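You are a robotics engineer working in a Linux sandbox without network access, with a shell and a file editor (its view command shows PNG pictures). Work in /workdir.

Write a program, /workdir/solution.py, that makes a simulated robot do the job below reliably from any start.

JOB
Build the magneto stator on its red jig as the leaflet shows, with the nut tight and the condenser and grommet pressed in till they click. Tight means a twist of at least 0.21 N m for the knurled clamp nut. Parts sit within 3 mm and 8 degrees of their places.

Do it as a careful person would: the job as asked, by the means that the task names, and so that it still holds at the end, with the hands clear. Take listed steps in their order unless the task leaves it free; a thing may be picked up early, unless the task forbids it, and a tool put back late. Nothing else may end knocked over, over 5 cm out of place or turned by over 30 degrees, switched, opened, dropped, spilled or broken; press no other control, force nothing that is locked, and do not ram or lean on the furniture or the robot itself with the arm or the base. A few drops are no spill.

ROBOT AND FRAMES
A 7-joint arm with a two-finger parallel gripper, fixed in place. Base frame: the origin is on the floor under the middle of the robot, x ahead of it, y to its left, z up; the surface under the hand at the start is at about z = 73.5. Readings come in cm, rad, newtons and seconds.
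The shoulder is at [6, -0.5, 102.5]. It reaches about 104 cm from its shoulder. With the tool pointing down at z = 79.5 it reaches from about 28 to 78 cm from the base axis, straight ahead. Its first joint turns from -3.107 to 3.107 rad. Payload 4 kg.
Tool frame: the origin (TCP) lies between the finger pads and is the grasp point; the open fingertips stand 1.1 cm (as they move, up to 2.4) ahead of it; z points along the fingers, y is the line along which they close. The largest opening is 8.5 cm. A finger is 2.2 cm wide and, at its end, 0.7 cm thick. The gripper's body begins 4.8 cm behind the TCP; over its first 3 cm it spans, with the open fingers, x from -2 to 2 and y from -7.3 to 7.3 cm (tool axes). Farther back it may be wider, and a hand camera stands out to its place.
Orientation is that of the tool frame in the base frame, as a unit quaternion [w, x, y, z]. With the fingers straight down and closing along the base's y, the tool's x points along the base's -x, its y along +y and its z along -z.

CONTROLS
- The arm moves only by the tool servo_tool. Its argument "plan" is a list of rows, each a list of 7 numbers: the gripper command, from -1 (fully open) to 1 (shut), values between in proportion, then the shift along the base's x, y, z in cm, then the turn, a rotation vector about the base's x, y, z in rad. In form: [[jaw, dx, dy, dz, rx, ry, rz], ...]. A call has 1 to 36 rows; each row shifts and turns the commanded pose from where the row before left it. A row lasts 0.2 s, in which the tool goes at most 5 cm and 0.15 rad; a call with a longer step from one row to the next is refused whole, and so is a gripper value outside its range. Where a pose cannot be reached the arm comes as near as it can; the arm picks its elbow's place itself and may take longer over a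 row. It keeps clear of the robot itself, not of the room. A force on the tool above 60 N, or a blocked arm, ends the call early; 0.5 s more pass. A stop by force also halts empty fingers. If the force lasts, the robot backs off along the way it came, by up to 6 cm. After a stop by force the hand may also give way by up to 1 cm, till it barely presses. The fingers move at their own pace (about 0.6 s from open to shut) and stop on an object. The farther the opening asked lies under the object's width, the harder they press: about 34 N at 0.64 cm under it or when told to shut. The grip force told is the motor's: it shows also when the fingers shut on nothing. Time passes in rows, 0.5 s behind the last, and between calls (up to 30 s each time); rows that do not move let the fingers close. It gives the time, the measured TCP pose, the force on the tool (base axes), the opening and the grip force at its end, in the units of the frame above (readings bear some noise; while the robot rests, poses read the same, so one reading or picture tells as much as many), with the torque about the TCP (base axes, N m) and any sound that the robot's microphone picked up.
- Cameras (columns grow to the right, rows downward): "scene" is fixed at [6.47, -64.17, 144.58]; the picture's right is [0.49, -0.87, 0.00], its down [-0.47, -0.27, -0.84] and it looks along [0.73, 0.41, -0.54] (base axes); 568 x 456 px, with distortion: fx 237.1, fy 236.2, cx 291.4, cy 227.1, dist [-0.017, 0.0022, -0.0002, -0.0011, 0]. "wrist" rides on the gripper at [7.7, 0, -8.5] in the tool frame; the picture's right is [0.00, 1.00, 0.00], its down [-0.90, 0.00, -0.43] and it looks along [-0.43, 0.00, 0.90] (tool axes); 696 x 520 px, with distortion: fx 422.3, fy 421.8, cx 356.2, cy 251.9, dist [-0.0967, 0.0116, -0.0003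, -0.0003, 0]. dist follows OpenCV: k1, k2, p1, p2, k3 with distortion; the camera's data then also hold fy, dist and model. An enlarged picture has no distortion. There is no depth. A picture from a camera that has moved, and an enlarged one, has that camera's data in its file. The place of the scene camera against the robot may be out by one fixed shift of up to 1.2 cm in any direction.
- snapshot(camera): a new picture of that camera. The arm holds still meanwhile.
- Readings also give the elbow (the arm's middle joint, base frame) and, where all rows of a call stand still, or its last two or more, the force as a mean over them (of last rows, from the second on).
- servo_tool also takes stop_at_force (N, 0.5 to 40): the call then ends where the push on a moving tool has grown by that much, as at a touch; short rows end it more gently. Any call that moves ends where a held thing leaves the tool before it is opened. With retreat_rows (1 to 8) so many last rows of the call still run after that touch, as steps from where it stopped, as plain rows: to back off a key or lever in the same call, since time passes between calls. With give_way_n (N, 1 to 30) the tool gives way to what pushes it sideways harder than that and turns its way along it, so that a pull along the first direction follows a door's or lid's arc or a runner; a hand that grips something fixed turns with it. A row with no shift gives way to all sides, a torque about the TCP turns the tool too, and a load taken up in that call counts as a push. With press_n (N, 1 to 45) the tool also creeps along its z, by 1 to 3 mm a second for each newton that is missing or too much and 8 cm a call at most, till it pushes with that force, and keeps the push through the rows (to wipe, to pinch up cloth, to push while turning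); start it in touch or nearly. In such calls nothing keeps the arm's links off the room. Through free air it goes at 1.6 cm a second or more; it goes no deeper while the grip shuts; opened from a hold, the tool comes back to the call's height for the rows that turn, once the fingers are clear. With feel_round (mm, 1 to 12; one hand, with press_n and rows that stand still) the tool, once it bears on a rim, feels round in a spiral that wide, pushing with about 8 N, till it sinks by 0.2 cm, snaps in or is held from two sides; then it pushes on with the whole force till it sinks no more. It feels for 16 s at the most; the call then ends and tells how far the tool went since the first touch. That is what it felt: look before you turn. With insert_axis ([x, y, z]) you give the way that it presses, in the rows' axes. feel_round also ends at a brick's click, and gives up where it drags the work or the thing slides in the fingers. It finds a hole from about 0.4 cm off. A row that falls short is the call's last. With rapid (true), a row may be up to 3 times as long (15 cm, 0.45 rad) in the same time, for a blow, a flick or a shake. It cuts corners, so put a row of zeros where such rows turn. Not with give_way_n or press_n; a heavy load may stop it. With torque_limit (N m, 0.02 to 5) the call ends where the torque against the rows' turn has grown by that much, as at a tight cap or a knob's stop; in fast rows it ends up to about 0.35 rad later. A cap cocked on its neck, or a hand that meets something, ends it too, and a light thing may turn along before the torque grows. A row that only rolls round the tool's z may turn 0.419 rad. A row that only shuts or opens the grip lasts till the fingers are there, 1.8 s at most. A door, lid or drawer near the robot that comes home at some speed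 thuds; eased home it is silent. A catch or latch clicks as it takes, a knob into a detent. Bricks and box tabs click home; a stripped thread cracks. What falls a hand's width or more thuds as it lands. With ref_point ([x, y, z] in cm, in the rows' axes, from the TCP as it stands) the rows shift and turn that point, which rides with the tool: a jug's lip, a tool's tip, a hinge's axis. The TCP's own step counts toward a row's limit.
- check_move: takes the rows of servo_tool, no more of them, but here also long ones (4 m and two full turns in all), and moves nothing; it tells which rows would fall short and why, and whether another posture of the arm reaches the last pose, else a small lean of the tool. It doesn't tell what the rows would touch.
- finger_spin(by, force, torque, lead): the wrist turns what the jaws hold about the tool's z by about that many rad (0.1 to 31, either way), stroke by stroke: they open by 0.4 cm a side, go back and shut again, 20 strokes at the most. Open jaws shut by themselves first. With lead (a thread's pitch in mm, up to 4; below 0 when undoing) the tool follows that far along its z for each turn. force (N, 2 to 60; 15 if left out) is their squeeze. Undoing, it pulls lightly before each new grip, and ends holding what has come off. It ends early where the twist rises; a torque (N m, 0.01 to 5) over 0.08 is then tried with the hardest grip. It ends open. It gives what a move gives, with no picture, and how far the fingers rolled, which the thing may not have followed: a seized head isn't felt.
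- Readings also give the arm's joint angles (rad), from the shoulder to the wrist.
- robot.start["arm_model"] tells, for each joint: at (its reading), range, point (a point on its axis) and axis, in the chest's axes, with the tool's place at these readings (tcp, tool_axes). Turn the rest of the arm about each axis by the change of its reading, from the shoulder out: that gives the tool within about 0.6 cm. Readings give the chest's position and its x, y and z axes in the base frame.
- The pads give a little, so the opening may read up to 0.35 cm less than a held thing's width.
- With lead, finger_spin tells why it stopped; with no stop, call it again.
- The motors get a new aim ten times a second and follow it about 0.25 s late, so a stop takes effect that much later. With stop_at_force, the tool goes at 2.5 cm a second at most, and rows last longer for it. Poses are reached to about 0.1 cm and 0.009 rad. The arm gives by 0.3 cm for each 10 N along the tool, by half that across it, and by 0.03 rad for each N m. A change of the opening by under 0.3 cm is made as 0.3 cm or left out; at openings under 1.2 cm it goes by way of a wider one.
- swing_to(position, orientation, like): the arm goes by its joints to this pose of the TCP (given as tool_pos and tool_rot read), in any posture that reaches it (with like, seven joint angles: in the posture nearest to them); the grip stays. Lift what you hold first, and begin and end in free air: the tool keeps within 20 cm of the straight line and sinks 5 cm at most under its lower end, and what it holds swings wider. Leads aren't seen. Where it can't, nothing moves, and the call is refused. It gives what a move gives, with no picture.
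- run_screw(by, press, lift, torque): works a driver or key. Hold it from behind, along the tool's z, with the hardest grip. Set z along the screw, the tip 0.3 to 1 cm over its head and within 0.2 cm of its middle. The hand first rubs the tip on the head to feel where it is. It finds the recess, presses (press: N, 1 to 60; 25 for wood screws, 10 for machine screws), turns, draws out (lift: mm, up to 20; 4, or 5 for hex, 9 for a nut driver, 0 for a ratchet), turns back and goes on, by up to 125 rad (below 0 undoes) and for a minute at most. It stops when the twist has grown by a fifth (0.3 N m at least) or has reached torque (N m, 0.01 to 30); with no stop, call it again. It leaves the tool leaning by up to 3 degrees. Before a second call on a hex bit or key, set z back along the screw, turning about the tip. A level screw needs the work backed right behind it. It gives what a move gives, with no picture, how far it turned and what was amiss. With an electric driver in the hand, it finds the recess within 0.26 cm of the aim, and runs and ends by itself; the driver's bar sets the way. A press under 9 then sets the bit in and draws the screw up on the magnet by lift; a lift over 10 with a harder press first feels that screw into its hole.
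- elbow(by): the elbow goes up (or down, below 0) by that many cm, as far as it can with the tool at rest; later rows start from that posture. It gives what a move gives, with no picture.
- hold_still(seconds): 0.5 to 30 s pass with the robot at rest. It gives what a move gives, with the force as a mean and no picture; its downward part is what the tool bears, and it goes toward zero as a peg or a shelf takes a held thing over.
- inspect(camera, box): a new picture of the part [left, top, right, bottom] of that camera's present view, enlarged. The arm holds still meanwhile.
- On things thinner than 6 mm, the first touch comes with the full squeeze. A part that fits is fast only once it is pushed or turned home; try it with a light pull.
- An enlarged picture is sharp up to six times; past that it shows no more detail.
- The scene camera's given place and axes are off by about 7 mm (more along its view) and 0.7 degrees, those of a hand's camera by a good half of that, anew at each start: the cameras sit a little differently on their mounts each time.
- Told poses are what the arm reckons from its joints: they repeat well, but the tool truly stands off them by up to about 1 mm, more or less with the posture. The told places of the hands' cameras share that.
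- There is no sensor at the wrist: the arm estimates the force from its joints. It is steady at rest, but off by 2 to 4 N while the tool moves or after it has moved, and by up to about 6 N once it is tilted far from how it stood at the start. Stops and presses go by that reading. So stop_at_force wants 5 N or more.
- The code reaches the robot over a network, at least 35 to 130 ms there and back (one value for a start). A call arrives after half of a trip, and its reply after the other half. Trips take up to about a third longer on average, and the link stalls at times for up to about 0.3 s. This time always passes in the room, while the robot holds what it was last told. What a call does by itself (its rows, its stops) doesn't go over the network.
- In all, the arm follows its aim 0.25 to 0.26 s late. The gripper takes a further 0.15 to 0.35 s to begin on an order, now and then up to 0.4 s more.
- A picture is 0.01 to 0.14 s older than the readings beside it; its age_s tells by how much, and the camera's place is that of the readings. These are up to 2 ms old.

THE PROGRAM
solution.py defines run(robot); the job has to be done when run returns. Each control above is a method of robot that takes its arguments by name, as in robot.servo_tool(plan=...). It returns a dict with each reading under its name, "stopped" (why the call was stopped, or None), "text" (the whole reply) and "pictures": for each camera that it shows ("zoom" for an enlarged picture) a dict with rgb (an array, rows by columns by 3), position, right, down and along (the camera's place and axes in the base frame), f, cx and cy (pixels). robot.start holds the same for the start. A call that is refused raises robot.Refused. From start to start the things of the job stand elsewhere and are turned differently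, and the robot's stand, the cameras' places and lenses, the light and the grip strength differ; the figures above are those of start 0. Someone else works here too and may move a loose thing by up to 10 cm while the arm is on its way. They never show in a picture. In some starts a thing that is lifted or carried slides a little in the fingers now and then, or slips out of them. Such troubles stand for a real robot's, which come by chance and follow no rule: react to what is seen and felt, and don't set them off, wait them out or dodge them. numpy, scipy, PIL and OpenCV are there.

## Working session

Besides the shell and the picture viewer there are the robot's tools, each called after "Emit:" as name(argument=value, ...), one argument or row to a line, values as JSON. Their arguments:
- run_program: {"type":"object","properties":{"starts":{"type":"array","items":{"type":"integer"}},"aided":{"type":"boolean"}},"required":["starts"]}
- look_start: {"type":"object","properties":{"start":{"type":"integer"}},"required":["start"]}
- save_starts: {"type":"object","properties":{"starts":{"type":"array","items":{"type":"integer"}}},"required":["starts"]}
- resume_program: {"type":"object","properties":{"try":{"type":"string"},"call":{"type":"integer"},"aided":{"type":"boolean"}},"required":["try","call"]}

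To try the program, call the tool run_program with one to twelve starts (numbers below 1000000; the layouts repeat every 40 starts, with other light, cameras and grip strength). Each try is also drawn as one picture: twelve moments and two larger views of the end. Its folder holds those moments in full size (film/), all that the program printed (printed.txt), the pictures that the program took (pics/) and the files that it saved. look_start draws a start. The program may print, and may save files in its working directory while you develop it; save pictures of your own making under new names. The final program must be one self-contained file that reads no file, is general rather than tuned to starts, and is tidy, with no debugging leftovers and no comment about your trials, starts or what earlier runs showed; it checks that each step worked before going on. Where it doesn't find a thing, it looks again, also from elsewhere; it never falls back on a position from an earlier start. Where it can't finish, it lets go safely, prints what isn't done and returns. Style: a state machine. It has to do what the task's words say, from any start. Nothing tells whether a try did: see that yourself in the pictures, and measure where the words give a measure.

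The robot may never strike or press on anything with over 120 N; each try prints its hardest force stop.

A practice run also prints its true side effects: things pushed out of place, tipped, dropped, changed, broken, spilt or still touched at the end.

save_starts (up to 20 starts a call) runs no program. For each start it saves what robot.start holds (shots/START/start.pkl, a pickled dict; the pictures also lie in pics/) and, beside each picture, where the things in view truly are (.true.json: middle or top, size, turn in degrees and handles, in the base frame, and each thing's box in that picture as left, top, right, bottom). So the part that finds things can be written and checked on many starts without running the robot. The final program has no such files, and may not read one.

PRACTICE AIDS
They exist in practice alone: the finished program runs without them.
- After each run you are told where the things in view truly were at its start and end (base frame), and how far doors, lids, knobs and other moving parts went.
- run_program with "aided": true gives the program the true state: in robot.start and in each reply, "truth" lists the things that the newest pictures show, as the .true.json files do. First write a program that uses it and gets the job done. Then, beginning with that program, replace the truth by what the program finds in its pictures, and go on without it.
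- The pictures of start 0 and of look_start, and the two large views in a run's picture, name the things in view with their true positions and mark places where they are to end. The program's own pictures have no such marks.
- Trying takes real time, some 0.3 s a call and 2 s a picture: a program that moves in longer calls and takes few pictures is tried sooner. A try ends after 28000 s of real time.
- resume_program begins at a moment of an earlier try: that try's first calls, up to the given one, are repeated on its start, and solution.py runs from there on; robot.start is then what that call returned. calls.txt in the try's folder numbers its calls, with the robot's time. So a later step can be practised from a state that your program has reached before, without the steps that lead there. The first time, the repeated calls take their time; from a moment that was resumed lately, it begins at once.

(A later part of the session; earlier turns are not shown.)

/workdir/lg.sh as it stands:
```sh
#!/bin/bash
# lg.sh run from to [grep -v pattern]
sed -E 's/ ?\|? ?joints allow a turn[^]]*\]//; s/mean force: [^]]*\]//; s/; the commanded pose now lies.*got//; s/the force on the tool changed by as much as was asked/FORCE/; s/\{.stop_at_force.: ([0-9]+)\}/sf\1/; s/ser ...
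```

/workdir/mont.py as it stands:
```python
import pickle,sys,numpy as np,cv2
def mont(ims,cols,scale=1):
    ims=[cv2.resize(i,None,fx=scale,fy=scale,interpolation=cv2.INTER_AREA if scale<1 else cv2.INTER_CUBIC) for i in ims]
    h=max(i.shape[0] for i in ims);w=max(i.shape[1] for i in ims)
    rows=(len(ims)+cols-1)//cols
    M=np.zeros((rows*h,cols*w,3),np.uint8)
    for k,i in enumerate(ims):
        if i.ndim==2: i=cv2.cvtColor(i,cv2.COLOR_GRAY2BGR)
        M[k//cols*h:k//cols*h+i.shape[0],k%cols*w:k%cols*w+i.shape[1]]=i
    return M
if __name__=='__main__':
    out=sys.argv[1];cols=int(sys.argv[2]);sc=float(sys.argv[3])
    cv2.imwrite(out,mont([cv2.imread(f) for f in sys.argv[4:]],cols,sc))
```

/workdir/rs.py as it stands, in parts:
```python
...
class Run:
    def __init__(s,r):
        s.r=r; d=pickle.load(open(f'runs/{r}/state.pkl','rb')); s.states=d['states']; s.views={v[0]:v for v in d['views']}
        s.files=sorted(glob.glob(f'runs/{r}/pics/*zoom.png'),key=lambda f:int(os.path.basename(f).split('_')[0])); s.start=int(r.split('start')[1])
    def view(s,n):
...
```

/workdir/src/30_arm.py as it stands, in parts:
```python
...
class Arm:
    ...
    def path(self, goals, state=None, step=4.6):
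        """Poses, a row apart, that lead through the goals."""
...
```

Emit:
run_program(
  starts=[2,6,7,8,9,10,12,14],
)

```text
start 2: the program ran to its end; ended at 1308 s after 689 calls; force stops 0; side effects: none; picture: runs/015_start2/film.png
truly, at the start (base frame, cm): stator back plate middle [65.0, 40.5, 75.1], turned -90.0 degrees; six pole core middle [42.3, 39.5, 75.0], turned -101.0 degrees; thick clamp washer middle [51.5, 44.5, 75.5], turned -90.0 degrees; green charge coil middle [43.4, 20.0, 74.3], turned -179.0 degrees; white locking peg middle [43.5, 26.4, 74.6], turned -95.0 degrees; copper lighting coil middle [51.8, 5.7, 75.6], turned 37.0 degrees; white locking peg middle [44.3, 11.1, 74.6], turned -106.0 degrees; copper lighting coil middle [44.5, -5.7, 74.6], turned -179.0 degrees; white locking peg middle [44.5, 8.1, 74.6], turned 67.0 degrees; blue battery coil middle [48.3, -8.7, 75.6], turned -123.0 degrees; white locking peg middle [68.3, 2.3, 75.6], turned 176.0 degrees; copper lighting coil middle [70.0, 21.4, 75.6], turned 6.0 degrees; white locking peg middle [57.0, -12.7, 75.6], turned 126.0 degrees; copper lighting coil middle [46.9, -13.5, 75.6], turned 50.0 degrees; white locking peg middle [51.6, -15.5, 74.6], turned 74.0 degrees; black pulse pickup middle [72.8, 4.6, 75.3], turned 33.0 degrees
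truly, at the end (base frame, cm): stator back plate middle [58.0, 17.0, 78.3], turned -90.0 degrees; six pole core middle [58.0, 17.0, 79.9], turned -150.0 degrees; thick clamp washer middle [58.1, 17.0, 81.1], turned -111.0 degrees; green charge coil middle [58.1, 13.6, 79.4], turned 90.0 degrees; white locking peg middle [53.8, 19.4, 79.8], turned -67.0 degrees; copper lighting coil middle [61.0, 18.6, 79.4], turned -150.0 degrees; white locking peg middle [58.1, 21.9, 79.9], turned 180.0 degrees; copper lighting coil middle [55.1, 15.2, 79.4], turned -150.0 degrees; white locking peg middle [53.8, 14.6, 79.8], turned 58.0 degrees; blue battery coil middle [58.1, 20.6, 79.4], turned -90.0 degrees; white locking peg middle [62.3, 19.4, 79.8], turned -114.0 degrees; copper lighting coil middle [55.1, 18.8, 79.4], turned -30.0 degrees; white locking peg middle [58.1, 12.1, 79.8], turned 37.0 degrees; copper lighting coil middle [61.0, 15.2, 79.4], turned 149.0 degrees; white locking peg middle [62.3, 14.5, 79.8], turned 42.0 degrees; black pulse pickup middle [64.2, 17.1, 78.8], turned -90.0 degrees
The stator is built.
filled 20 sim 1308 real 1937 cpu 103

start 6: the program ran to its end; ended at 1588 s after 821 calls; force stops 0; side effects: none; picture: runs/015_start6/film.png
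truly, at the start (base frame, cm): stator back plate middle [70.0, 35.5, 75.1], turned -90.0 degrees; six pole core middle [48.8, 29.8, 75.2], turned 13.0 degrees; thick clamp washer middle [56.5, 39.5, 75.5], turned -90.0 degrees; green charge coil middle [66.9, 22.2, 75.6], turned -124.0 degrees; white locking peg middle [47.0, 13.0, 74.6], turned 130.0 degrees; copper lighting coil middle [49.0, -6.7, 74.6], turned 53.0 degrees; white locking peg middle [55.1, 18.5, 75.6], turned 122.0 degrees; copper lighting coil middle [80.2, -14.9, 74.6], turned 110.0 degrees; white locking peg middle [47.3, 3.5, 74.6], turned 98.0 degrees; blue battery coil middle [51.7, -10.8, 75.6], turned 2.0 degrees; white locking peg middle [78.9, -9.0, 74.6], turned 135.0 degrees; copper lighting coil middle [77.7, 4.8, 75.6], turned -137.0 degrees; white locking peg middle [54.1, -20.5, 74.6], turned 99.0 degrees; copper lighting coil middle [49.6, -19.7, 74.6], turned 62.0 degrees; white locking peg middle [60.8, -18.9, 75.6], turned 33.0 degrees; black pulse pickup middle [75.6, 16.7, 75.3], turned 108.0 degrees
truly, at the end (base frame, cm): stator back plate middle [62.8, 11.7, 78.3], turned -87.0 degrees; six pole core middle [62.8, 11.7, 79.9], turned -27.0 degrees; thick clamp washer middle [62.7, 11.7, 81.1], turned -114.0 degrees; green charge coil middle [63.0, 8.3, 79.4], turned -87.0 degrees; white locking peg middle [62.6, 16.6, 79.8], turned 100.0 degrees; copper lighting coil middle [59.7, 13.3, 79.4], turned -28.0 degrees; white locking peg middle [66.9, 14.3, 79.8], turned 32.0 degrees; copper lighting coil middle [59.9, 9.8, 79.4], turned -147.0 degrees; white locking peg middle [58.4, 13.9, 79.8], turned -71.0 degrees; blue battery coil middle [62.7, 15.1, 79.4],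 turned 93.0 degrees; white locking peg middle [58.6, 9.1, 79.8], turned 27.0 degrees; copper lighting coil middle [65.6, 13.6, 79.4], turned -147.0 degrees; black pulse pickup middle [75.6, 16.7, 75.3], turned 108.0 degrees; yellow terminal block middle [56.7, 12.7, 79.0], turned 91.0 degrees; knurled clamp nut middle [62.7, 11.7, 82.0], turned -113.0 degrees; silver condenser middle [72.7, 9.1, 75.3], turned -86.0 degrees
Stopped: too many tries at searching the bench. Not done: terminal block, pickup, grommet, condenser.
filled 16 sim 1588 real 2338 cpu 129

start 7: the program ran to its end; ended at 1256 s after 661 calls; force stops 0; side effects: none; picture: runs/015_start7/film.png
truly, at the start (base frame, cm): stator back plate middle [65.0, 30.5, 75.1], turned -90.0 degrees; six pole core middle [46.6, 22.3, 75.5], turned -154.0 degrees; thick clamp washer middle [51.5, 34.5, 75.5], turned -90.0 degrees; green charge coil middle [43.7, -3.4, 74.6], turned 145.0 degrees; white locking peg middle [41.9, 0.5, 74.6], turned 55.0 degrees; copper lighting coil middle [66.0, -10.5, 75.6], turned 14.0 degrees; white locking peg middle [59.7, -9.1, 75.6], turned 115.0 degrees; copper lighting coil middle [59.5, -22.7, 75.6], turned -19.0 degrees; white locking peg middle [49.8, 2.5, 75.6], turned 99.0 degrees; blue battery coil middle [48.8, -27.3, 74.6], turned -161.0 degrees; white locking peg middle [70.1, -3.5, 75.6], turned 6.0 degrees; copper lighting coil middle [57.0, -12.5, 75.6], turned -90.0 degrees; white locking peg middle [55.4, -26.9, 74.6], turned -84.0 degrees; copper lighting coil middle [67.2, -23.7, 75.6], turned 121.0 degrees; white locking peg middle [52.7, -16.3, 75.6], turned -109.0 degrees; black pulse pickup middle [70.1, 18.1,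 75.3], turned -3.0 degrees
truly, at the end (base frame, cm): stator back plate middle [58.0, 6.9, 78.3], turned -90.0 degrees; six pole core middle [58.0, 7.0, 79.9], turned -151.0 degrees; thick clamp washer middle [58.0, 7.0, 81.1], turned -125.0 degrees; green charge coil middle [57.9, 3.6, 79.4], turned 89.0 degrees; white locking peg middle [53.8, 4.6, 79.8], turned -57.0 degrees; copper lighting coil middle [61.0, 8.7, 79.4], turned 29.0 degrees; white locking peg middle [53.8, 9.6, 79.8], turned 112.0 degrees; copper lighting coil middle [55.1, 5.3, 79.4], turned 29.0 degrees; white locking peg middle [62.3, 9.4, 79.8], turned -52.0 degrees; blue battery coil middle [58.0, 10.4, 79.4], turned -91.0 degrees; white locking peg middle [58.1, 11.9, 79.8], turned -126.0 degrees; copper lighting coil middle [55.1, 8.8, 79.4], turned -31.0 degrees; white locking peg middle [62.3, 4.5, 79.8], turned -97.0 degrees; copper lighting coil middle [60.9, 5.2, 79.4], turned 149.0 degrees; white locking peg middle [58.0, 2.1, 79.8], turned -147.0 degrees; black pulse pickup middle [64.2, 7.0, 78.8], turned -89.0 degrees
Stopped: too many tries at pressing it in. Not done: condenser.
filled 19 sim 1256 real 1912 cpu 89

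start 8: the program ran to its end; ended at 3397 s after 466 calls; force stops 0; side effects: none; picture: runs/015_start8/film.png
truly, at the start (base frame, cm): stator back plate middle [70.0, 30.5, 75.1], turned -90.0 degrees; six pole core middle [46.1, 20.6, 74.5], turned -19.0 degrees; thick clamp washer middle [56.5, 34.5, 75.5], turned -90.0 degrees; green charge coil middle [71.2, -0.1, 75.6], turned -154.0 degrees; white locking peg middle [47.9, -9.4, 74.6], turned 53.0 degrees; copper lighting coil middle [61.4, -2.5, 75.6], turned -78.0 degrees; white locking peg middle [70.7, -11.0, 75.6], turned -18.0 degrees; copper lighting coil middle [60.2, -19.6, 75.6], turned 5.0 degrees; white locking peg middle [60.3, -6.0, 75.6], turned -82.0 degrees; blue battery coil middle [53.4, -18.3, 75.6], turned 141.0 degrees; white locking peg middle [77.3, -9.9, 75.6], turned -166.0 degrees; copper lighting coil middle [63.2, -15.1, 75.6], turned 87.0 degrees; white locking peg middle [73.0, -25.4, 74.6], turned -116.0 degrees; copper lighting coil middle [66.1, -23.9, 75.6], turned 74.0 degrees; white locking peg middle [79.3, -23.0, 74.6], turned -116.0 degrees; black pulse pickup middle [76.5, 11.1, 75.3], turned 16.0 degrees
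truly, at the end (base frame, cm): stator back plate middle [63.0, 7.2, 78.3], turned -90.0 degrees; six pole core middle [63.0, 7.2, 79.9], turned -30.0 degrees; copper lighting coil middle [61.4, -2.4, 75.6], turned -78.0 degrees; copper lighting coil middle [60.2, -19.5, 75.6], turned 5.0 degrees; blue battery coil middle [53.4, -18.2, 75.6], turned 141.0 degrees; copper lighting coil middle [63.2, -15.0, 75.6], turned 87.0 degrees; black pulse pickup middle [76.5, 11.2, 75.3], turned 16.0 degrees; knurled clamp nut middle [57.2, 23.1, 75.2], turned 176.0 degrees; red stator jig middle [63.0, 7.2, 78.6], turned -90.0 degrees; stator parts board middle [65.0, 7.1, 74.8], turned -90.0 degrees; stator leaflet middle [90.9, 7.0, 86.8], turned -89.0 degrees; orange work shirt middle [63.9, 59.5, 78.1], its own corners (two of the hem, then the upper outer ends) [[59.9, 63.5, 73.7], [53.3, 56.0, 73.7], [65.5, 53.5, 73.6], [56.3, 70.1, 73.6]], the middle of its top edge [64.0, 59.7, 73.7], 12% lying open
Stopped: too many tries at fitting it. Not done: nut, blue coil, green coil, copper coil, copper coil, copper coil, copper coil, peg, peg, peg, peg, peg, peg, terminal block, pickup, grommet, condenser.
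filled 3 sim 3397 real 7592 cpu 46

start 9: the program ran to its end; ended at 1265 s after 635 calls; force stops 0; side effects: none; picture: runs/015_start9/film.png
truly, at the start (base frame, cm): stator back plate middle [65.0, 25.5, 75.1], turned -90.0 degrees; six pole core middle [46.2, 17.7, 75.5], turned -81.0 degrees; thick clamp washer middle [51.5, 29.5, 75.5], turned -90.0 degrees; green charge coil middle [41.8, -10.9, 74.6], turned -161.0 degrees; white locking peg middle [59.3, -13.0, 75.6], turned -29.0 degrees; copper lighting coil middle [46.6, -4.7, 75.6], turned 6.0 degrees; white locking peg middle [59.1, -8.7, 75.6], turned 105.0 degrees; copper lighting coil middle [67.2, -31.9, 74.6], turned -128.0 degrees; white locking peg middle [47.2, -9.6, 75.6], turned -112.0 degrees; blue battery coil middle [44.9, -17.6, 74.6], turned 176.0 degrees; white locking peg middle [72.6, -21.5, 75.6], turned -173.0 degrees; copper lighting coil middle [67.9, -20.4, 75.6], turned -172.0 degrees; white locking peg middle [75.1, -30.0, 74.6], turned 53.0 degrees; copper lighting coil middle [59.9, -25.3, 75.6], turned 24.0 degrees; white locking peg middle [48.5, -31.9, 74.6], turned -179.0 degrees; black pulse pickup middle [72.7, -15.7, 75.3], turned 92.0 degrees
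truly, at the end (base frame, cm): stator back plate middle [58.0, 2.1, 78.3], turned -89.0 degrees; six pole core middle [58.0, 2.1, 79.9], turned -89.0 degrees; thick clamp washer middle [58.1, 2.0, 81.1], turned -123.0 degrees; green charge coil middle [58.0, -1.4, 79.4], turned -89.0 degrees; white locking peg middle [58.0, 7.0, 79.8], turned -54.0 degrees; copper lighting coil middle [61.0, 3.8, 79.4], turned -149.0 degrees; white locking peg middle [62.3, 4.5, 79.8], turned 156.0 degrees; copper lighting coil middle [61.0, 0.4, 79.4], turned -30.0 degrees; white locking peg middle [53.8, 4.4, 79.8], turned 51.0 degrees; blue battery coil middle [58.1, 5.5, 79.4], turned -89.0 degrees; white locking peg middle [53.8, -0.5, 79.8], turned -70.0 degrees; copper lighting coil middle [55.1, 3.7, 79.4], turned -29.0 degrees; white locking peg middle [58.1, -2.9, 79.8], turned -36.0 degrees; copper lighting coil middle [55.1, 0.3, 79.4], turned 31.0 degrees; white locking peg middle [62.3, -0.3, 79.8], turned -150.0 degrees; black pulse pickup middle [64.1, 2.3, 78.8], turned 91.0 degrees
The stator is built.
filled 20 sim 1265 real 2011 cpu 92

start 10: the program ran to its end; ended at 1395 s after 763 calls; force stops 0; side effects: none; picture: runs/015_start10/film.png
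truly, at the start (base frame, cm): stator back plate middle [70.0, 30.5, 75.1], turned -90.0 degrees; six pole core middle [57.8, 21.0, 75.5], turned -90.0 degrees; thick clamp washer middle [56.5, 34.5, 75.5], turned -90.0 degrees; green charge coil middle [46.2, -9.7, 74.6], turned 49.0 degrees; white locking peg middle [53.0, 9.1, 75.6], turned 97.0 degrees; copper lighting coil middle [51.7, -2.1, 75.6], turned -177.0 degrees; white locking peg middle [50.4, 15.8, 74.6], turned -31.0 degrees; copper lighting coil middle [55.0, -18.8, 75.6], turned -41.0 degrees; white locking peg middle [64.0, -1.9, 75.6], turned 32.0 degrees; blue battery coil middle [50.1, -25.5, 75.0], turned 119.0 degrees; white locking peg middle [77.7, -7.9, 75.6], turned -110.0 degrees; copper lighting coil middle [73.0, -1.5, 75.6], turned -144.0 degrees; white locking peg middle [59.4, -16.4, 75.6], turned 134.0 degrees; copper lighting coil middle [77.2, -26.7, 74.6], turned -98.0 degrees; white locking peg middle [68.2, -26.3, 74.6], turned 79.0 degrees; black pulse pickup middle [79.5, -2.0, 74.8], turned -168.0 degrees
truly, at the end (base frame, cm): stator back plate middle [63.0, 6.9, 78.3], turned -89.0 degrees; six pole core middle [63.0, 6.8, 79.9], turned -88.0 degrees; thick clamp washer middle [63.0, 6.8, 81.1], turned -111.0 degrees; green charge coil middle [63.1, 3.4, 79.4], turned 92.0 degrees; white locking peg middle [62.9, 11.8, 79.8], turned 83.0 degrees; copper lighting coil middle [60.1, 5.0, 79.4], turned -148.0 degrees; white locking peg middle [58.7, 9.2, 79.8], turned -61.0 degrees; copper lighting coil middle [65.9, 8.6, 79.4], turned 31.0 degrees; white locking peg middle [67.2, 9.4, 79.8], turned 122.0 degrees; blue battery coil middle [63.0, 10.3, 79.4],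 turned -88.0 degrees; white locking peg middle [58.8, 4.2, 79.8], turned 142.0 degrees; copper lighting coil middle [60.0, 8.4, 79.4], turned 151.0 degrees; white locking peg middle [63.2, 2.0, 79.8], turned 48.0 degrees; copper lighting coil middle [66.0, 5.2, 79.4], turned -28.0 degrees; white locking peg middle [67.3, 4.5, 79.8], turned 117.0 degrees; black pulse pickup middle [69.1, 6.9, 78.8], turned 91.0 degrees
The stator is built.
filled 20 sim 1395 real 2207 cpu 116

start 12: the program ran to its end; ended at 1414 s after 709 calls; force stops 0; side effects: none; picture: runs/015_start12/film.png
truly, at the start (base frame, cm): stator back plate middle [68.0, 34.9, 75.1], turned 180.0 degrees; six pole core middle [42.7, 29.0, 75.1], turned 20.0 degrees; thick clamp washer middle [51.5, 39.5, 75.5], turned -90.0 degrees; green charge coil middle [67.0, -4.0, 75.6], turned -157.0 degrees; white locking peg middle [67.2, 17.4, 75.6], turned 153.0 degrees; copper lighting coil middle [66.0, 1.6, 75.6], turned -25.0 degrees; white locking peg middle [47.3, -2.2, 75.6], turned -141.0 degrees; copper lighting coil middle [57.2, -22.2, 74.6], turned 15.0 degrees; white locking peg middle [58.4, 2.3, 75.6], turned -64.0 degrees; blue battery coil middle [50.5, -7.1, 75.6], turned -91.0 degrees; white locking peg middle [70.7, -5.2, 75.6], turned -172.0 degrees; copper lighting coil middle [67.9, 12.8, 75.6], turned 38.0 degrees; white locking peg middle [47.9, -10.6, 75.6], turned 91.0 degrees; copper lighting coil middle [64.2, -19.5, 75.6], turned 142.0 degrees; white locking peg middle [72.8, -16.1, 75.6], turned -54.0 degrees; black pulse pickup middle [74.7, 2.8, 74.1], turned -104.0 degrees
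truly, at the end (base frame, cm): stator back plate middle [57.9, 11.7, 78.3], turned -89.0 degrees; six pole core middle [57.9, 11.7, 79.9], turned -28.0 degrees; thick clamp washer middle [57.9, 11.8, 81.1], turned -120.0 degrees; green charge coil middle [57.9, 8.3, 79.4], turned -88.0 degrees; white locking peg middle [62.0, 14.3, 79.8], turned 179.0 degrees; copper lighting coil middle [54.8, 13.3, 79.4], turned 151.0 degrees; white locking peg middle [53.7, 9.1, 79.8], turned -118.0 degrees; copper lighting coil middle [60.9, 10.1, 79.4], turned -28.0 degrees; white locking peg middle [57.7, 16.6, 79.8], turned -40.0 degrees; blue battery coil middle [57.7, 15.3, 79.4], turned -88.0 degrees; white locking peg middle [53.5, 14.0, 79.8], turned -59.0 degrees; copper lighting coil middle [60.8, 13.5, 79.4], turned 32.0 degrees; white locking peg middle [58.0, 6.9, 79.8], turned 1.0 degrees; copper lighting coil middle [55.0, 9.9, 79.4], turned 32.0 degrees; white locking peg middle [62.2, 9.4, 79.8], turned 95.0 degrees; black pulse pickup middle [64.1, 11.8, 78.8], turned 90.0 degrees
The stator is built.
filled 20 sim 1414 real 2142 cpu 103

start 14: the program ran to its end; ended at 1478 s after 784 calls; force stops 0; side effects: none; picture: runs/015_start14/film.png
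truly, at the start (base frame, cm): stator back plate middle [70.0, 25.5, 75.1], turned -90.0 degrees; six pole core middle [53.7, 16.5, 75.5], turned -92.0 degrees; thick clamp washer middle [56.5, 29.5, 75.5], turned -90.0 degrees; green charge coil middle [54.5, -13.8, 75.6], turned 128.0 degrees; white locking peg middle [71.5, 6.5, 75.6], turned -22.0 degrees; copper lighting coil middle [47.5, -5.2, 74.6], turned 99.0 degrees; white locking peg middle [50.2, -2.0, 74.6], turned 65.0 degrees; copper lighting coil middle [63.7, -29.9, 75.6], turned 170.0 degrees; white locking peg middle [42.7, -9.5, 74.6], turned 136.0 degrees; blue battery coil middle [57.7, -25.0, 75.6], turned 44.0 degrees; white locking peg middle [77.3, -16.4, 75.6], turned -39.0 degrees; copper lighting coil middle [73.7, -8.3, 75.6], turned 166.0 degrees; white locking peg middle [75.3, -25.1, 75.6], turned -142.0 degrees; copper lighting coil middle [59.3, -32.2, 74.6], turned 12.0 degrees; white locking peg middle [85.6, -28.7, 74.6], turned 95.0 degrees; black pulse pickup middle [72.7, -15.9, 75.3], turned -179.0 degrees
truly, at the end (base frame, cm): stator back plate middle [62.8, 1.8, 78.3], turned -88.0 degrees; six pole core middle [62.8, 1.8, 79.9], turned -90.0 degrees; thick clamp washer middle [62.8, 1.8, 81.1], turned -113.0 degrees; green charge coil middle [62.8, -1.7, 79.4], turned 90.0 degrees; white locking peg middle [62.8, 6.7, 79.8], turned 87.0 degrees; copper lighting coil middle [59.8, 3.5, 79.4], turned 150.0 degrees; white locking peg middle [58.5, 4.3, 79.8], turned 119.0 degrees; copper lighting coil middle [59.8, 0.0, 79.4], turned -150.0 degrees; white locking peg middle [67.0, 4.3, 79.8], turned -172.0 degrees; blue battery coil middle [62.8, 5.3, 79.4],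 turned 90.0 degrees; white locking peg middle [58.5, -0.6, 79.8], turned -145.0 degrees; copper lighting coil middle [65.8, 3.5, 79.4], turned -150.0 degrees; white locking peg middle [62.8, -3.1, 79.8], turned 176.0 degrees; copper lighting coil middle [65.7, 0.0, 79.4], turned -30.0 degrees; white locking peg middle [67.1, -0.7, 79.8], turned -121.0 degrees; black pulse pickup middle [69.0, 2.0, 78.8], turned 92.0 degrees
The stator is built.
filled 20 sim 1478 real 2145 cpu 123
```

```bash
cd /workdir; cp -r src src_015; ./ev.sh 015_start{2,6,7,8,9,10,12,14} | cut -c1-900
```

```text
015_start2 | 462 green  clpyDvlpyDvlpyaiuk | 560 copper clpyai~uk | 614 copper clpyai~uk | 763 peg clpyaivlpyaik | 858 peg clpyayaivlpyaik | 1099 gromme clpyDvlpyDvlpyaikP<snap>k | 1217 conden clpyDvlpyai~<snap>k
015_start6 | 200 nut clp[REC left the fingers]cSclpyDvlpyaitk | 478 blue c clpyai~ukuk | 601 copper clpyDvlpyaiuk | 673 copper clpyai~uk | 744 copper clpyDvlpyaiuk | 818 copper clpyai~uk | 892 peg clpyaivlpyaivlpyai~k | 1062 peg clpyai~k | 1105 peg clplcSclpyDvlpyaivlpyayaivlpyaik | 1292 termin clpyai~kcScSVcSVcSVcSVcSV[GIV searching the bench]
015_start7 | 191 nut clplcSclpyaitk | 530 copper clpyai~uk | 626 copper clpyDvlpyaiuk | 991 pickup clpyDvlpyaik | 1091 conden clpyDvlpyDvlpyaikPkPkPkPkP[GIV pressing it in]
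015_start8 | 183 nut clpyD[REC left the fingers]cSclpyaitkpyaitkpyaitkpyaitkpyaitkpyaitkpyaitkpyaitkpyaitkpyai[GIV at fitting it]D
015_start9 | 468 green  clpyai~u[REC did not arrive]kuk | 593 copper clpyai~ukuk | 817 peg clpyayaivlpyaik | 1003 peg clpyayaik | 1155 conden clpyDvlpyDvlpyai<snap>k
015_start10 | 400 blue c clpyai~uk | 536 copper clpyDvlpyDvlpyai~uk | 694 copper clpyDvlpyaiuk | 773 peg clpyai~k | 946 peg clpyaivlpyai~kcSclpyDvlpyaivlpyaik | 1127 termin clpyDvlpyaik | 1187 pickup clpyDvlpyaik | 1293 conden clpyDvlpyDvlpyai<snap>k
015_start12 | 528 copper clpyai~uk | 590 copper clpyai~uk | 660 copper clpyai~uk | 802 peg clcSclpyDvlpyaivlpyaik | 911 peg clpyaivlpyaik | 1081 termin clpyDvlpyDvlpyai~k | 1183 pickup clpyDvlpyDvlpyaik | 1324 conden clpyDvlpyai~<snap>k
015_start14 | 427 blue c clpyai~uk | 530 copper clpyDvlpyaiuk | 600 copper clpyai~uk | 748 blue c kuk | 785 peg clpyDvlpyai~vlpyaivlpyaik | 958 peg clpyaivlpyaik | 1089 peg clpyDvllpyDvllpyDvlpyaivlpyaik | 1261 termin clpyDvlpyaik | 1397 conden clcSclcSclcSclpyai<snap>k
```

```bash
cd /workdir && ./lg.sh 015_start8 | awk '/NEXT_SEAT washer/{f=1} f' | grep -v 'refit_carrier' | cut -c1-230 | sed -n '12,62p'
```

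```text
 195.3 #120 9 sf7 [-13.36 0.91 -1. ] F [-2. 2. 1.] w 4.16 e134 q7 -0.5
 196.7 #121 1 [-13.38 0.91 -0.93] F [-2. 2. 0.] w 2.92 e134 q7 -0.5 
 198.1 #122 4 [-13.32 0.89 2.12] F [-1. 1. -1.] w 2.92 e135 q7 -0.4
 198.1 CARRY nut p44 
 198.1 SET_DOWN nut p44 
 199.8 #123 18 [-12.12 3.36 4.14] F [-1. -0. 1.] w 0.0 e135 q7 -0.3 | stopped in row 4: the held thing left the tool; the commanded pose is now the measured one
 199.8 RECOVER nut the part has left the fingers p44 
 201.0 #124 3 [-12.11 3.34 8.14] F [-1. 1. 1.] w 0.0 e137 q7 -0.3
 201.0 CHOOSE nut p44 
 201.0 SEARCH nut p44 
 203.8 #125 11 [ -5.6 -10.83 20.28] F [-2. 1. 1.] w 8.48 e138 q7 -0.5
 203.8 study nut [-13.7 -2.2 -3.5] t0 s31/0.98; washer [-11.1 -3. -1.8] t111 s5/0.84
 203.8 CHOOSE nut p45 
 203.8 LOCATE nut p45 
 207.6 #127 7 [-9.31 -5.68 9.66] F [0. 1. 1.] w 8.48 e138 q7 -0.7
 210.5 #129 11 [-14.49 -7.75 9.72] F [ 0. 1. -0.] w 8.48 e140 q7 -1.6
 210.5 study nut [-13.9 -2.1 -3.8] t1 s32/0.93
 210.5 PICK nut p47 
 210.5 plan w3.00 tilt1 camhi u0.00 d0.30 play0.55
 216.4 #131 17 [-13.84 -2. 1.67] F [ 0. -0. 2.] w 4.16 e136 q7 -0.4
 216.4 fit29 pick sup 0.73 seen 26 shift [-0.05 -0.01 0.01] turn [-0. -0.1 1. ]
 217.3 #133 1 [-13.84 -2. 0.74] F [-1. -0. 1.] w 4.16 e135 q7 -0.4
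 219.7 #134 9 sf7 [-13.9 -2.07 -1.43] F [ 0. -0. 1.] w 4.16 e134 q7 -0.5
 221.3 #135 1 [-13.9 -2.07 -1.42] F [ 0. -0. 1.] w 2.96 e134 q7 -0.5 
 222.7 #136 4 [-13.85 -2.14 1.59] F [-0. 0. -1.] w 2.96 e136 q7 -0.4
 222.7 CARRY nut p48 
 224.9 #137 8 [ 0.06 -0.02 9.77] F [-1. 1. -1.] w 2.96 e132 q7 -0.3
 224.9 ALIGN nut p48 
 224.9 fit30 refit_grip sup 0.92 seen 25 shift [-0.02 -0. 0.02] turn [ 0.5 -0.1 -0.5]
 224.9 fit31 refit_grip sup 0.92 seen 26 shift [-0.02 -0. 0.01] turn [ 0.7 -0.2 -0.7]
 225.9 #139 1 [ 0.03 -0.06 9.82] F [-1. 1. -1.] w 2.96 e132 q7 -0.3
 227.3 #140 4 sf7 [ 0. -0.07 8.65] F [ 0. 1. -1.] w 2.96 e132 q7 -0.3
 227.3 fit33 refit_grip sup 0.90 seen 26 shift [-0.01 0. 0. ] turn [-0.1 -0.1 -0.1]
 227.3 fit34 refit_grip sup 0.89 seen 26 shift [-0.01 -0. 0.01] turn [-0.1 -0.2 -0.4]
 228.2 #142 1 sf7 [ 0.03 -0.06 8.7 ] F [ 0. 1. -1.] w 2.96 e132 q7 -0.3
 228.2 INSERT nut p50 
 232.0 #143 16 sf7 [ 0.03 -0.03 7.21] F [0. 1. 0.] w 2.96 e131 q7 -0.3
 232.0 TIGHTEN nut p50 
 253.3 #144 finger 0 {'by': 31, 'force': 20, 'torque': 0.35, 'lead': 1.25} [ 0.14 -0.6 7.63] F [-0. -0. 1.] w 0.0 e132 q7 -0.3 | fingers rolled: 3.142 | strokes: 2 | stopped: the grip shut on nothing
 254.6 #145 1 [-0.1 -0.05 7.27] F [-0. 0. -0.] w 4.44 e132 q7 -0.3
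 288.6 #146 finger 0 {'by': 31, 'force': 20, 'torque': 0.35, 'lead': 1.25} [ 0.1 -0.71 7.65] F [-0. 2. 0.] w 0.0 e132 q7 -0.2 | fingers rolled: 6.283 | strokes: 3 | stopped: the grip shut on nothing
 289.9 #147 1 [-0.01 -0.05 7.29] F [ 0. -0. -0.] w 4.44 e132 q7 -0.3
 312.0 #148 finger 0 {'by': 31, 'force': 20, 'torque': 0.35, 'lead': 1.25} [0.01 0.22 7.63] F [ 0. -0. 2.] w 0.0 e132 q7 -0.2 | fingers rolled: 3.142 | strokes: 2 | stopped: the grip shut on nothing
 313.2 #149 1 [-0.02 -0.04 7.27] F [-0. -2. 2.] w 4.48 e132 q7 -0.2
 372.9 #150 finger 0 {'by': 31, 'force': 20, 'torque': 0.35, 'lead': 1.25} [0.02 0.05 7.32] F [-0. 2. -0.] w 3.12 e129 q7 -2.9 | fingers rolled: 12.566 | strokes: 5
 374.2 #151 1 [-0.04 -0.04 6.95] F [ 1. 1. -0.] w 4.4 e128 q7 -2.9
 432.3 #152 finger 0 {'by': 31, 'force': 20, 'torque': 0.35, 'lead': 1.25} [ 0.06 -0.05 7.41] F [-0. -1. 1.] w 2.0 e132 q7 -0.2 | fingers rolled: 9.425 | strokes: 4 | stopped: the grip shut on nothing
 433.6 #153 1 [-0.03 -0.04 6.98] F [-1. 0. 0.] w 4.4 e132 q7 -0.2
 456.5 #154 finger 0 {'by': 31, 'force': 20, 'torque': 0.35, 'lead': 1.25} [-0.05 0.63 7.64] F [-1. -0. 0.] w 0.0 e132 q7 -0.2 | fingers rolled: 3.142 | strokes: 2 | stopped: the grip shut on nothing
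 457.8 #155 1 [-0. 0.01 7.25] F [-1. 0. -0.] w 4.44 e132 q7 -0.2
 519.2 #156 finger 0 {'by': 31, 'force': 20, 'torque': 0.35, 'lead': 1.25} [-0.02 0.18 7.65] F [0. 0. 1.] w 0.0 e132 q7 -0.2 | fingers rolled: 12.566 | strokes: 5 | stopped: the grip shut on nothing
```

```bash
cd /workdir && for s in 2 6 7 9 10 12 14; do echo == $s; ./lg.sh 015_start$s | awk '/PICK nut/{f=1} /CHECK nut/{f=0} f' | grep -E 'plan|finger|^ *[0-9.]+ #[0-9]+ 1[0-9] sf7' | sed "s/{'by.*25}//; s/e1.. //; s/stopped: the twist.*/TWIST/" | cut -c1-150 | tail -7; done; ./lg.sh 015_start8 | grep -A7 'CHECK nut' | grep -E 'seated|CHECK' | head -8
```

```text
== 2
 198.9 plan w3.00 tilt0 camhi u0.00 d0.60 play0.55
 217.0 #130 16 sf7 [-0.07 -0.04 7.2 ] F [-0. -1. 8.] w 3.0 q7 1.6
 283.8 #131 finger 0  [-0.05 -0.03 6.92] F [2. 1. 1.] w 4.48 q7 -2.8 | fingers rolled: 17.977 | strokes: 6
 357.3 #133 finger 0  [-0.03 -0.03 6.39] F [ 0. -0. -1.] w 4.44 q7 -2.9 | fingers rolled: 15.882 | strokes: 6
 396.8 #135 finger 0  [-0.01 -0.03 6.51] F [ 1. -1. -1.] w 4.44 q7 -0.5 | fingers rolled: 4.049 | strokes: 4 | TWIST
 410.7 #137 finger 0  [-0.01 -0.04 6.52] F [ 0. -0. -1.] w 4.48 q7 -0.9 | fingers rolled: 0.367 | strokes: 2 | TWIST
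== 6
 224.9 plan w3.00 tilt1 camhi u-0.60 d0.50 play0.55
 257.4 plan w3.00 tilt0 camhi u0.00 d0.60 play0.55
 276.8 #159 16 sf7 [-0.05 0.01 7.16] F [-1. -2. 6.] w 2.97 q7 1.4
 344.1 #160 finger 0  [-0.08 0.06 6.88] F [1. 0. 1.] w 4.49 q7 -2.9 | fingers rolled: 17.628 | strokes: 6
 417.4 #162 finger 0  [-0.04 0.07 6.24] F [ 2. -1. -0.] w 4.46 q7 -2.9 | fingers rolled: 15.708 | strokes: 6
 457.5 #164 finger 0  [-0.07 0.05 6.61] F [ 1. -1. 1.] w 4.49 q7 -0.8 | fingers rolled: 4.468 | strokes: 4 | TWIST
 471.4 #166 finger 0  [-0.08 0.09 6.47] F [ 4. -1. 1.] w 4.52 q7 -1.2 | fingers rolled: 0.367 | strokes: 2 | TWIST
== 7
 196.3 plan w3.00 tilt0 camhi u0.00 d0.60 play0.55
 214.1 plan w3.00 tilt0 camhi u0.00 d0.60 play0.55
 232.2 #142 16 sf7 [-0.04 -0. 7.08] F [ 1. -0. 3.] w 3.0 q7 2.6 | stopped in row 16: FORCE
 299.6 #143 finger 0  [ 0.01 -0.02 6.91] F [0. 0. 1.] w 4.49 q7 -2.3 | fingers rolled: 17.977 | strokes: 6
 360.3 #145 finger 0  [ 0.02 -0.02 6.45] F [ 1. -1. 0.] w 4.49 q7 -3.0 | fingers rolled: 13.265 | strokes: 5
 405.3 #148 finger 0  [-0.05 -0.04 6.16] F [ 2. -1. -0.] w 4.52 q7 -0.2 | fingers rolled: 6.772 | strokes: 4 | TWIST
 436.1 #150 finger 0  [ 0.02 -0.01 6.49] F [1. 0. 0.] w 4.49 q7 -0.6 | fingers rolled: 3.543 | strokes: 4 | TWIST
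== 9
 190.9 plan w3.00 tilt0 camhi u0.00 d0.60 play0.55
 210.3 #129 16 sf7 [-0.05 -0. 7.09] F [2. 1. 2.] w 2.96 q7 -0.2 | stopped in row 16: FORCE
 274.6 #130 finger 0  [-0.01 -0.03 7.11] F [ 1. -0. 1.] w 4.47 q7 -2.9 | fingers rolled: 15.882 | strokes: 6
 351.2 #133 finger 0  [-0.07 -0.1 6.45] F [ 2. -1. 0.] w 4.47 q7 -2.2 | fingers rolled: 17.977 | strokes: 6
 381.0 #135 finger 0  [-0.01 -0.02 6.43] F [ 1. -1. -1.] w 4.47 q7 -2.2 | fingers rolled: 3.595 | strokes: 3 | TWIST
 413.4 #137 finger 0  [ 0.04 -0.11 6.5 ] F [ 0. -1. 0.] w 4.47 q7 -0.6 | fingers rolled: 1.117 | strokes: 4 | TWIST
== 10
 189.4 plan w3.00 tilt0 camhi u0.00 d0.60 play0.55
 206.9 #130 16 sf7 [0.05 0.05 7.08] F [0. 0. 5.] w 2.97 q7 2.0
 272.5 #131 finger 0  [-0.05 0.02 6.85] F [ 1. -1. 1.] w 4.44 q7 -2.5 | fingers rolled: 17.977 | strokes: 6
 345.3 #133 finger 0  [-0.05 -0.01 6.29] F [ 0. -1. -1.] w 4.44 q7 -2.9 | fingers rolled: 16.232 | strokes: 6
 382.1 #135 finger 0  [-0.07 -0. 6.42] F [ 0. -0. -0.] w 4.44 q7 -0.8 | fingers rolled: 3.368 | strokes: 4 | TWIST
 394.3 #137 finger 0  [ 0.03 -0.07 6.56] F [ 1. -0. 1.] w 4.44 q7 -0.8 | fingers rolled: 0.017 | strokes: 2 | TWIST
== 12
 199.7 plan w3.00 tilt0 camhi u0.00 d0.60 play0.55
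 218.4 #130 16 sf7 [0. 0. 7.13] F [1. 0. 2.] w 2.96 q7 -0.8 | stopped in row 13: FORCE
 281.2 #131 finger 0  [-0.01 0.01 6.89] F [ 0. -1. 2.] w 4.48 q7 -3.0 | fingers rolled: 14.835 | strokes: 6
 358.8 #134 finger 0  [0.02 0.04 6.14] F [-2. -2. 1.] w 4.45 q7 -2.3 | fingers rolled: 17.977 | strokes: 6
 399.5 #136 finger 0  [-0.04 0.04 6.36] F [-1. -1. 3.] w 4.48 q7 -0.7 | fingers rolled: 5.149 | strokes: 4 | TWIST
 428.4 #138 finger 0  [ 0.02 -0. 6.51] F [-1. 1. 2.] w 4.51 q7 -0.4 | fingers rolled: 2.618 | strokes: 4 | TWIST
== 14
 182.6 plan w3.00 tilt0 camhi u0.00 d0.60 play0.55
 200.3 #129 16 sf7 [-0.06 -0.15 7.1 ] F [-0. -1. 1.] w 3.0 q7 1.3 | stopped in row 16: FORCE
 266.8 #130 finger 0  [-0.08 0.03 6.69] F [-0. -0. 0.] w 4.48 q7 -3.0 | fingers rolled: 17.802 | strokes: 6
 339.5 #132 finger 0  [-0.03 -0.03 6.29] F [ 0. -0. 0.] w 4.48 q7 -2.8 | fingers rolled: 15.533 | strokes: 6
 403.4 #134 finger 0  [-0.02 -0.04 6.38] F [-0. 0. 0.] w 4.45 q7 -0.9 | fingers rolled: 5.428 | strokes: 7 | TWIST
 420.8 #136 finger 0  [0.04 0.03 6.48] F [-0. -0. -0.] w 4.45 q7 -2.2 | fingers rolled: 1.588 | strokes: 3 | TWIST
 585.0 CHECK nut p50 
 590.1 fit37 seated sup 0.90 seen 46 shift [-0.06 -0.03 -0.31] turn [-0.3 0.2 0. ]
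 901.4 CHECK nut p55 
 907.0 fit46 seated sup 0.94 seen 45 shift [-0.01 -0.01 -0.26] turn [-0.6 -0.6 -0.5]
1315.9 CHECK nut p60 
1321.1 fit55 seated sup 0.93 seen 46 shift [-0. -0.04 -0.3 ] turn [-0.1 0.2 -0.7]
1629.1 CHECK nut p65 
1635.7 fit64 seated sup 0.96 seen 45 shift [ 0.04 -0.07 -0.28] turn [-0.2 -0.3 0.1]
```

```bash
cd /workdir && cat > pv.py <<'E'
"""pv.py cols scale crop run:n,n ... -> v/a.png ; n = picture number in the log (pN), fN = fit picture"""
import sys,glob,os,cv2
from mont import mont
ims=[]; c=float(sys.argv[3])
for a in sys.argv[4:]:
    r,ns=a.split(':'); fs=sorted(glob.glob(f'runs/{r}/pics/*zoom.png'),key=lambda f:int(os.path.basename(f).split('_')[0]))
    for n in ns.split(','):
        im=cv2.imread(f'runs/{r}/fit/{int(n[1:]):03d}.jpg')[:,:696] if n[0]=='f' else cv2.resize(cv2.imread(fs[int(n)-1]),(696,520))
        im=im[int(260*(1-c)):int(260*(1+c)),int(348*(1-c)):int(348*(1+c))].copy(); cv2.putText(im,n,(4,im.shape[0]-8),0,0.8,(255,255,255),2); ims.append(im)
cv2.imwrite('v/a.png',mont(ims,int(sys.argv[1]),float(sys.argv[2])))
E
python3 pv.py 4 0.8 0.7 015_start8:42,46,47,48,49,51,52 015_start9:45
```

```text
(no output)
```

View /workdir/v/a.png

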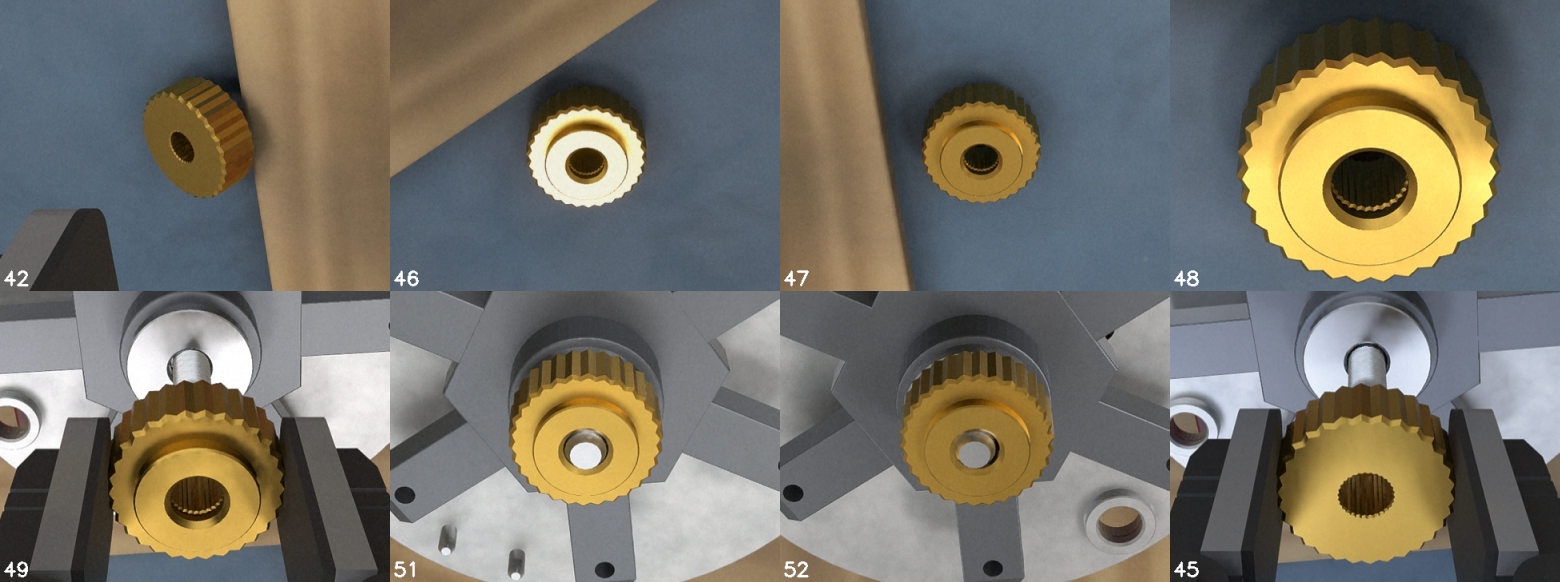

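```bash
cd /workdir && ./lg.sh 015_start6 1296 1350 | cut -c1-200 | head -36; echo; ./lg.sh 015_start7 1160 1215 | cut -c1-170 | grep -v 'refit_carr' | head -40
```

```text
1296.6 #643 10 [7.57 2.89 9.77] F [0. 0. 1.] w 8.51 e124 q7 -2.7
1296.6 study terminal block [14.6 -0.2 -2.2] t0 s25/0.99
1296.6 PICK terminal block p186 
1296.6 plan w2.39 tilt5 camlo u-0.60 d0.30 play0.55
1299.7 #645 6 [14.01 -0.64 2.81] F [ 0. -1. 1.] w 3.46 e118 q7 -2.5
1299.7 fit200 pick sup 1.00 seen 17 shift [0.04 0.03 0. ] turn [ 0. -0.1 0. ]
1300.7 #647 1 [14.02 -0.67 1.92] F [3. 1. 2.] w 3.46 e118 q7 -2.5
1303.1 #648 9 sf7 [14.03 -0.7 -0.42] F [2. 0. 1.] w 3.46 e116 q7 -2.5
1304.3 #649 1 [14.04 -0.7 -0.4 ] F [2. 1. 1.] w 2.41 e117 q7 -2.5 
1305.7 #650 4 [14.07 -0.73 2.65] F [ 1. 0. -1.] w 2.41 e118 q7 -2.5
1305.7 CARRY terminal block p187 
1313.6 #651 36 [-1.58 -0.01 9.41] F [1. 0. 1.] w 2.41 e133 q7 1.1
1317.0 #652 14 [-7.11 0.31 5.31] F [2. 1. 2.] w 2.41 e131 q7 2.3
1317.0 ALIGN terminal block p187 
1317.0 fit201 refit_grip sup 1.00 seen 14 shift [-0.05 -0. 0.03] turn [ 0.2 0.4 -0. ]
1317.0 fit202 refit_grip sup 0.99 seen 14 shift [-0.06 -0. 0.04] turn [ 0.2 0.3 -0. ]
1317.0 fit203 refit_carrier sup 0.76 seen 35 shift [-0.14 -0.25 0. ] turn [ 0. 0. -1.]
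1318.1 #654 1 [-7.23 0.12 5.37] F [ 1. 0. -1.] w 2.41 e131 q7 2.2
1319.6 #655 4 sf7 [-7.25 0.06 4.19] F [2. 1. 1.] w 2.41 e131 q7 2.2
1319.6 fit204 refit_grip sup 0.99 seen 14 shift [-0.01 0. 0.01] turn [ 0. 0. -0.]
1319.6 fit205 refit_grip sup 0.99 seen 14 shift [-0.01 0. 0.01] turn [ 0. 0. -0.]
1319.6 fit206 refit_carrier sup 0.93 seen 27 shift [ 0.03 -0.02 0.01] turn [-0. 0.1 0.1]
1320.6 #657 1 sf7 [-7.24 0.05 4.24] F [2. 1. 1.] w 2.41 e131 q7 2.2
1320.6 INSERT terminal block p189 
1322.8 #658 16 sf7 [-7.19 0.06 3.93] F [2. 0. 2.] w 2.41 e130 q7 2.2 | stopped in row 8: FORCE
1340.0 #659 2 {'press_n': 10, 'feel_round': 3, 'insert_axis': array([-0. , 0.01, -1. ])} [-7.18 0.85 3.37] F [1. 1. 0.] w 2.41 e130 q7 2.2 | the tool went since the first touch: [-0.02, 0.77, -0.55] |
1341.2 #660 1 [-7.19 0.89 3.39] F [1. 4. 1.] w 3.0 e130 q7 2.2 
1342.4 #661 3 [-7.11 0.82 8.37] F [0. 2. 0.] w 3.0 e132 q7 2.3
1342.4 CHECK terminal block p189 
1344.9 #662 9 [-10.69 2.36 13.19] F [ 2. -1. 1.] w 8.51 e135 q7 1.9
1347.7 #664 10 [-6.41 4.91 13.12] F [ 0. -1. 0.] w 8.51 e134 q7 1.0
1347.7 fit207 refit_carrier sup 0.83 seen 43 shift [-0.08 -0.02 0.01] turn [-0. 0.1 -0.4]
1347.7 fit208 seated sup 0.46 seen 34 shift [-0.05 0.03 0.12] turn [ 2. -1.2 2.7]
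1347.7 fit209 seated sup 0.45 seen 34 shift [-0.05 0.04 -0.38] turn [ 2. -1.2 2.7]

1160.5 #611 1 [ -4.32 -28.42 2.44] F [ 2. -2. 1.] w 2.67 e130 q7 -1.2
1162.9 #612 9 sf7 [ -4.39 -28.44 0.27] F [-0. -2. 1.] w 2.67 e129 q7 -1.1
1164.1 #613 1 [ -4.33 -28.45 0.32] F [ 0. -1. 1.] w 1.55 e129 q7 -1.1 
1165.5 #614 4 [ -4.28 -28.42 3.36] F [ 1. -1. 0.] w 1.55 e130 q7 -1.2
1165.5 CARRY condenser p181 
1168.7 #615 13 [ 3.45 -5.68 5.95] F [ 0. -3. 0.] w 1.55 e131 q7 -0.8
1168.7 ALIGN condenser p181 
1168.7 fit193 refit_grip sup 0.97 seen 17 shift [-0.03 0. 0.03] turn [-0.1 0.3 0.1]
1168.7 fit194 refit_grip sup 0.96 seen 17 shift [-0.04 -0. 0.04] turn [-0. 0.4 0.7]
1169.8 #617 1 [ 3.34 -5.76 5.85] F [ 0. -1. 1.] w 1.55 e131 q7 -0.8
1171.1 #618 4 sf7 [ 3.4 -5.72 4.68] F [ 1. -3. 2.] w 1.55 e131 q7 -0.8
1171.1 fit196 refit_grip sup 0.96 seen 17 shift [-0.01 -0. 0.02] turn [0.2 0. 0. ]
1171.1 fit197 refit_grip sup 0.96 seen 17 shift [-0.02 -0. 0.02] turn [0.2 0.1 0.3]
1172.1 #620 1 sf7 [ 3.41 -5.74 4.69] F [ 1. -3. 2.] w 1.55 e131 q7 -0.8
1172.1 INSERT condenser p183 
1175.8 #621 13 sf7 [ 3.43 -5.74 3.92] F [ 0. -2. 3.] w 1.55 e130 q7 -0.8 | stopped in row 13: FORCE
1180.3 #622 20 sf28 [ 3.46 -5.77 3.62] F [ 0. -2. 6.] w 1.55 e130 q7 -0.8 | stopped in row 20: FORCE
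1181.5 #623 1 [ 3.38 -5.73 3.5 ] F [ 0. -2. 2.] w 2.21 e130 q7 -0.8 
1182.7 #624 3 [ 3.33 -5.73 8.6 ] F [ 2. -2. -0.] w 2.21 e132 q7 -0.8
1182.7 CHECK condenser p183 
1184.6 #625 6 [ 4.88 -9.96 13.56] F [-1. 1. 1.] w 8.51 e133 q7 -0.9
1187.5 #627 11 [ 8.05 -5.9 13.59] F [-0. -1. 2.] w 8.51 e132 q7 -0.1
1187.5 fit200 seated sup 0.97 seen 37 shift [0.02 0.01 0.15] turn [-0.5 -0.4 0.3]
1187.5 PRESS condenser p185 
1189.6 #629 6 [ 3.06 -5.21 6.91] F [ 0. -0. 0.] w 0.0 e133 q7 0.1
1192.8 #630 14 sf6 [ 3.07 -5.23 5.98] F [ 1. -0. 2.] w 0.0 e133 q7 0.1 | stopped in row 14: FORCE
1198.3 #631 26 sf40 [ 3.63 -5.26 5.97] F [0. 0. 6.] w 0.0 e133 q7 0.1 | stopped in row 25: FORCE
1199.5 #632 3 [ 3.49 -5.26 10.84] F [ 0. -1. 1.] w 0.0 e134 q7 0.1
1199.5 CHECK condenser p185 
1201.0 #633 4 [ 6.68 -11.59 12.77] F [ 0. -0. 3.] w 8.51 e132 q7 0.0
1202.8 #635 5 [ 8.75 -0.07 13.01] F [ 1. -2. 3.] w 8.51 e131 q7 -0.2
1202.8 fit202 seated sup 0.99 seen 36 shift [-0. -0. 0.14] turn [-0.4 0.3 0.4]
1202.8 PRESS condenser p187 
1205.0 #637 7 [ 3.11 -5.14 7.06] F [ 2. -1. 2.] w 0.0 e133 q7 -0.3
1208.5 #638 14 sf6 [ 3.13 -5.14 5.97] F [ 2. -1. 2.] w 0.0 e132 q7 -0.3 | stopped in row 14: FORCE
1213.9 #639 26 sf40 [ 3.54 -5.18 5.95] F [ 1. -1. 6.] w 0.0 e132 q7 -0.3 | stopped in row 24: FORCE
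```

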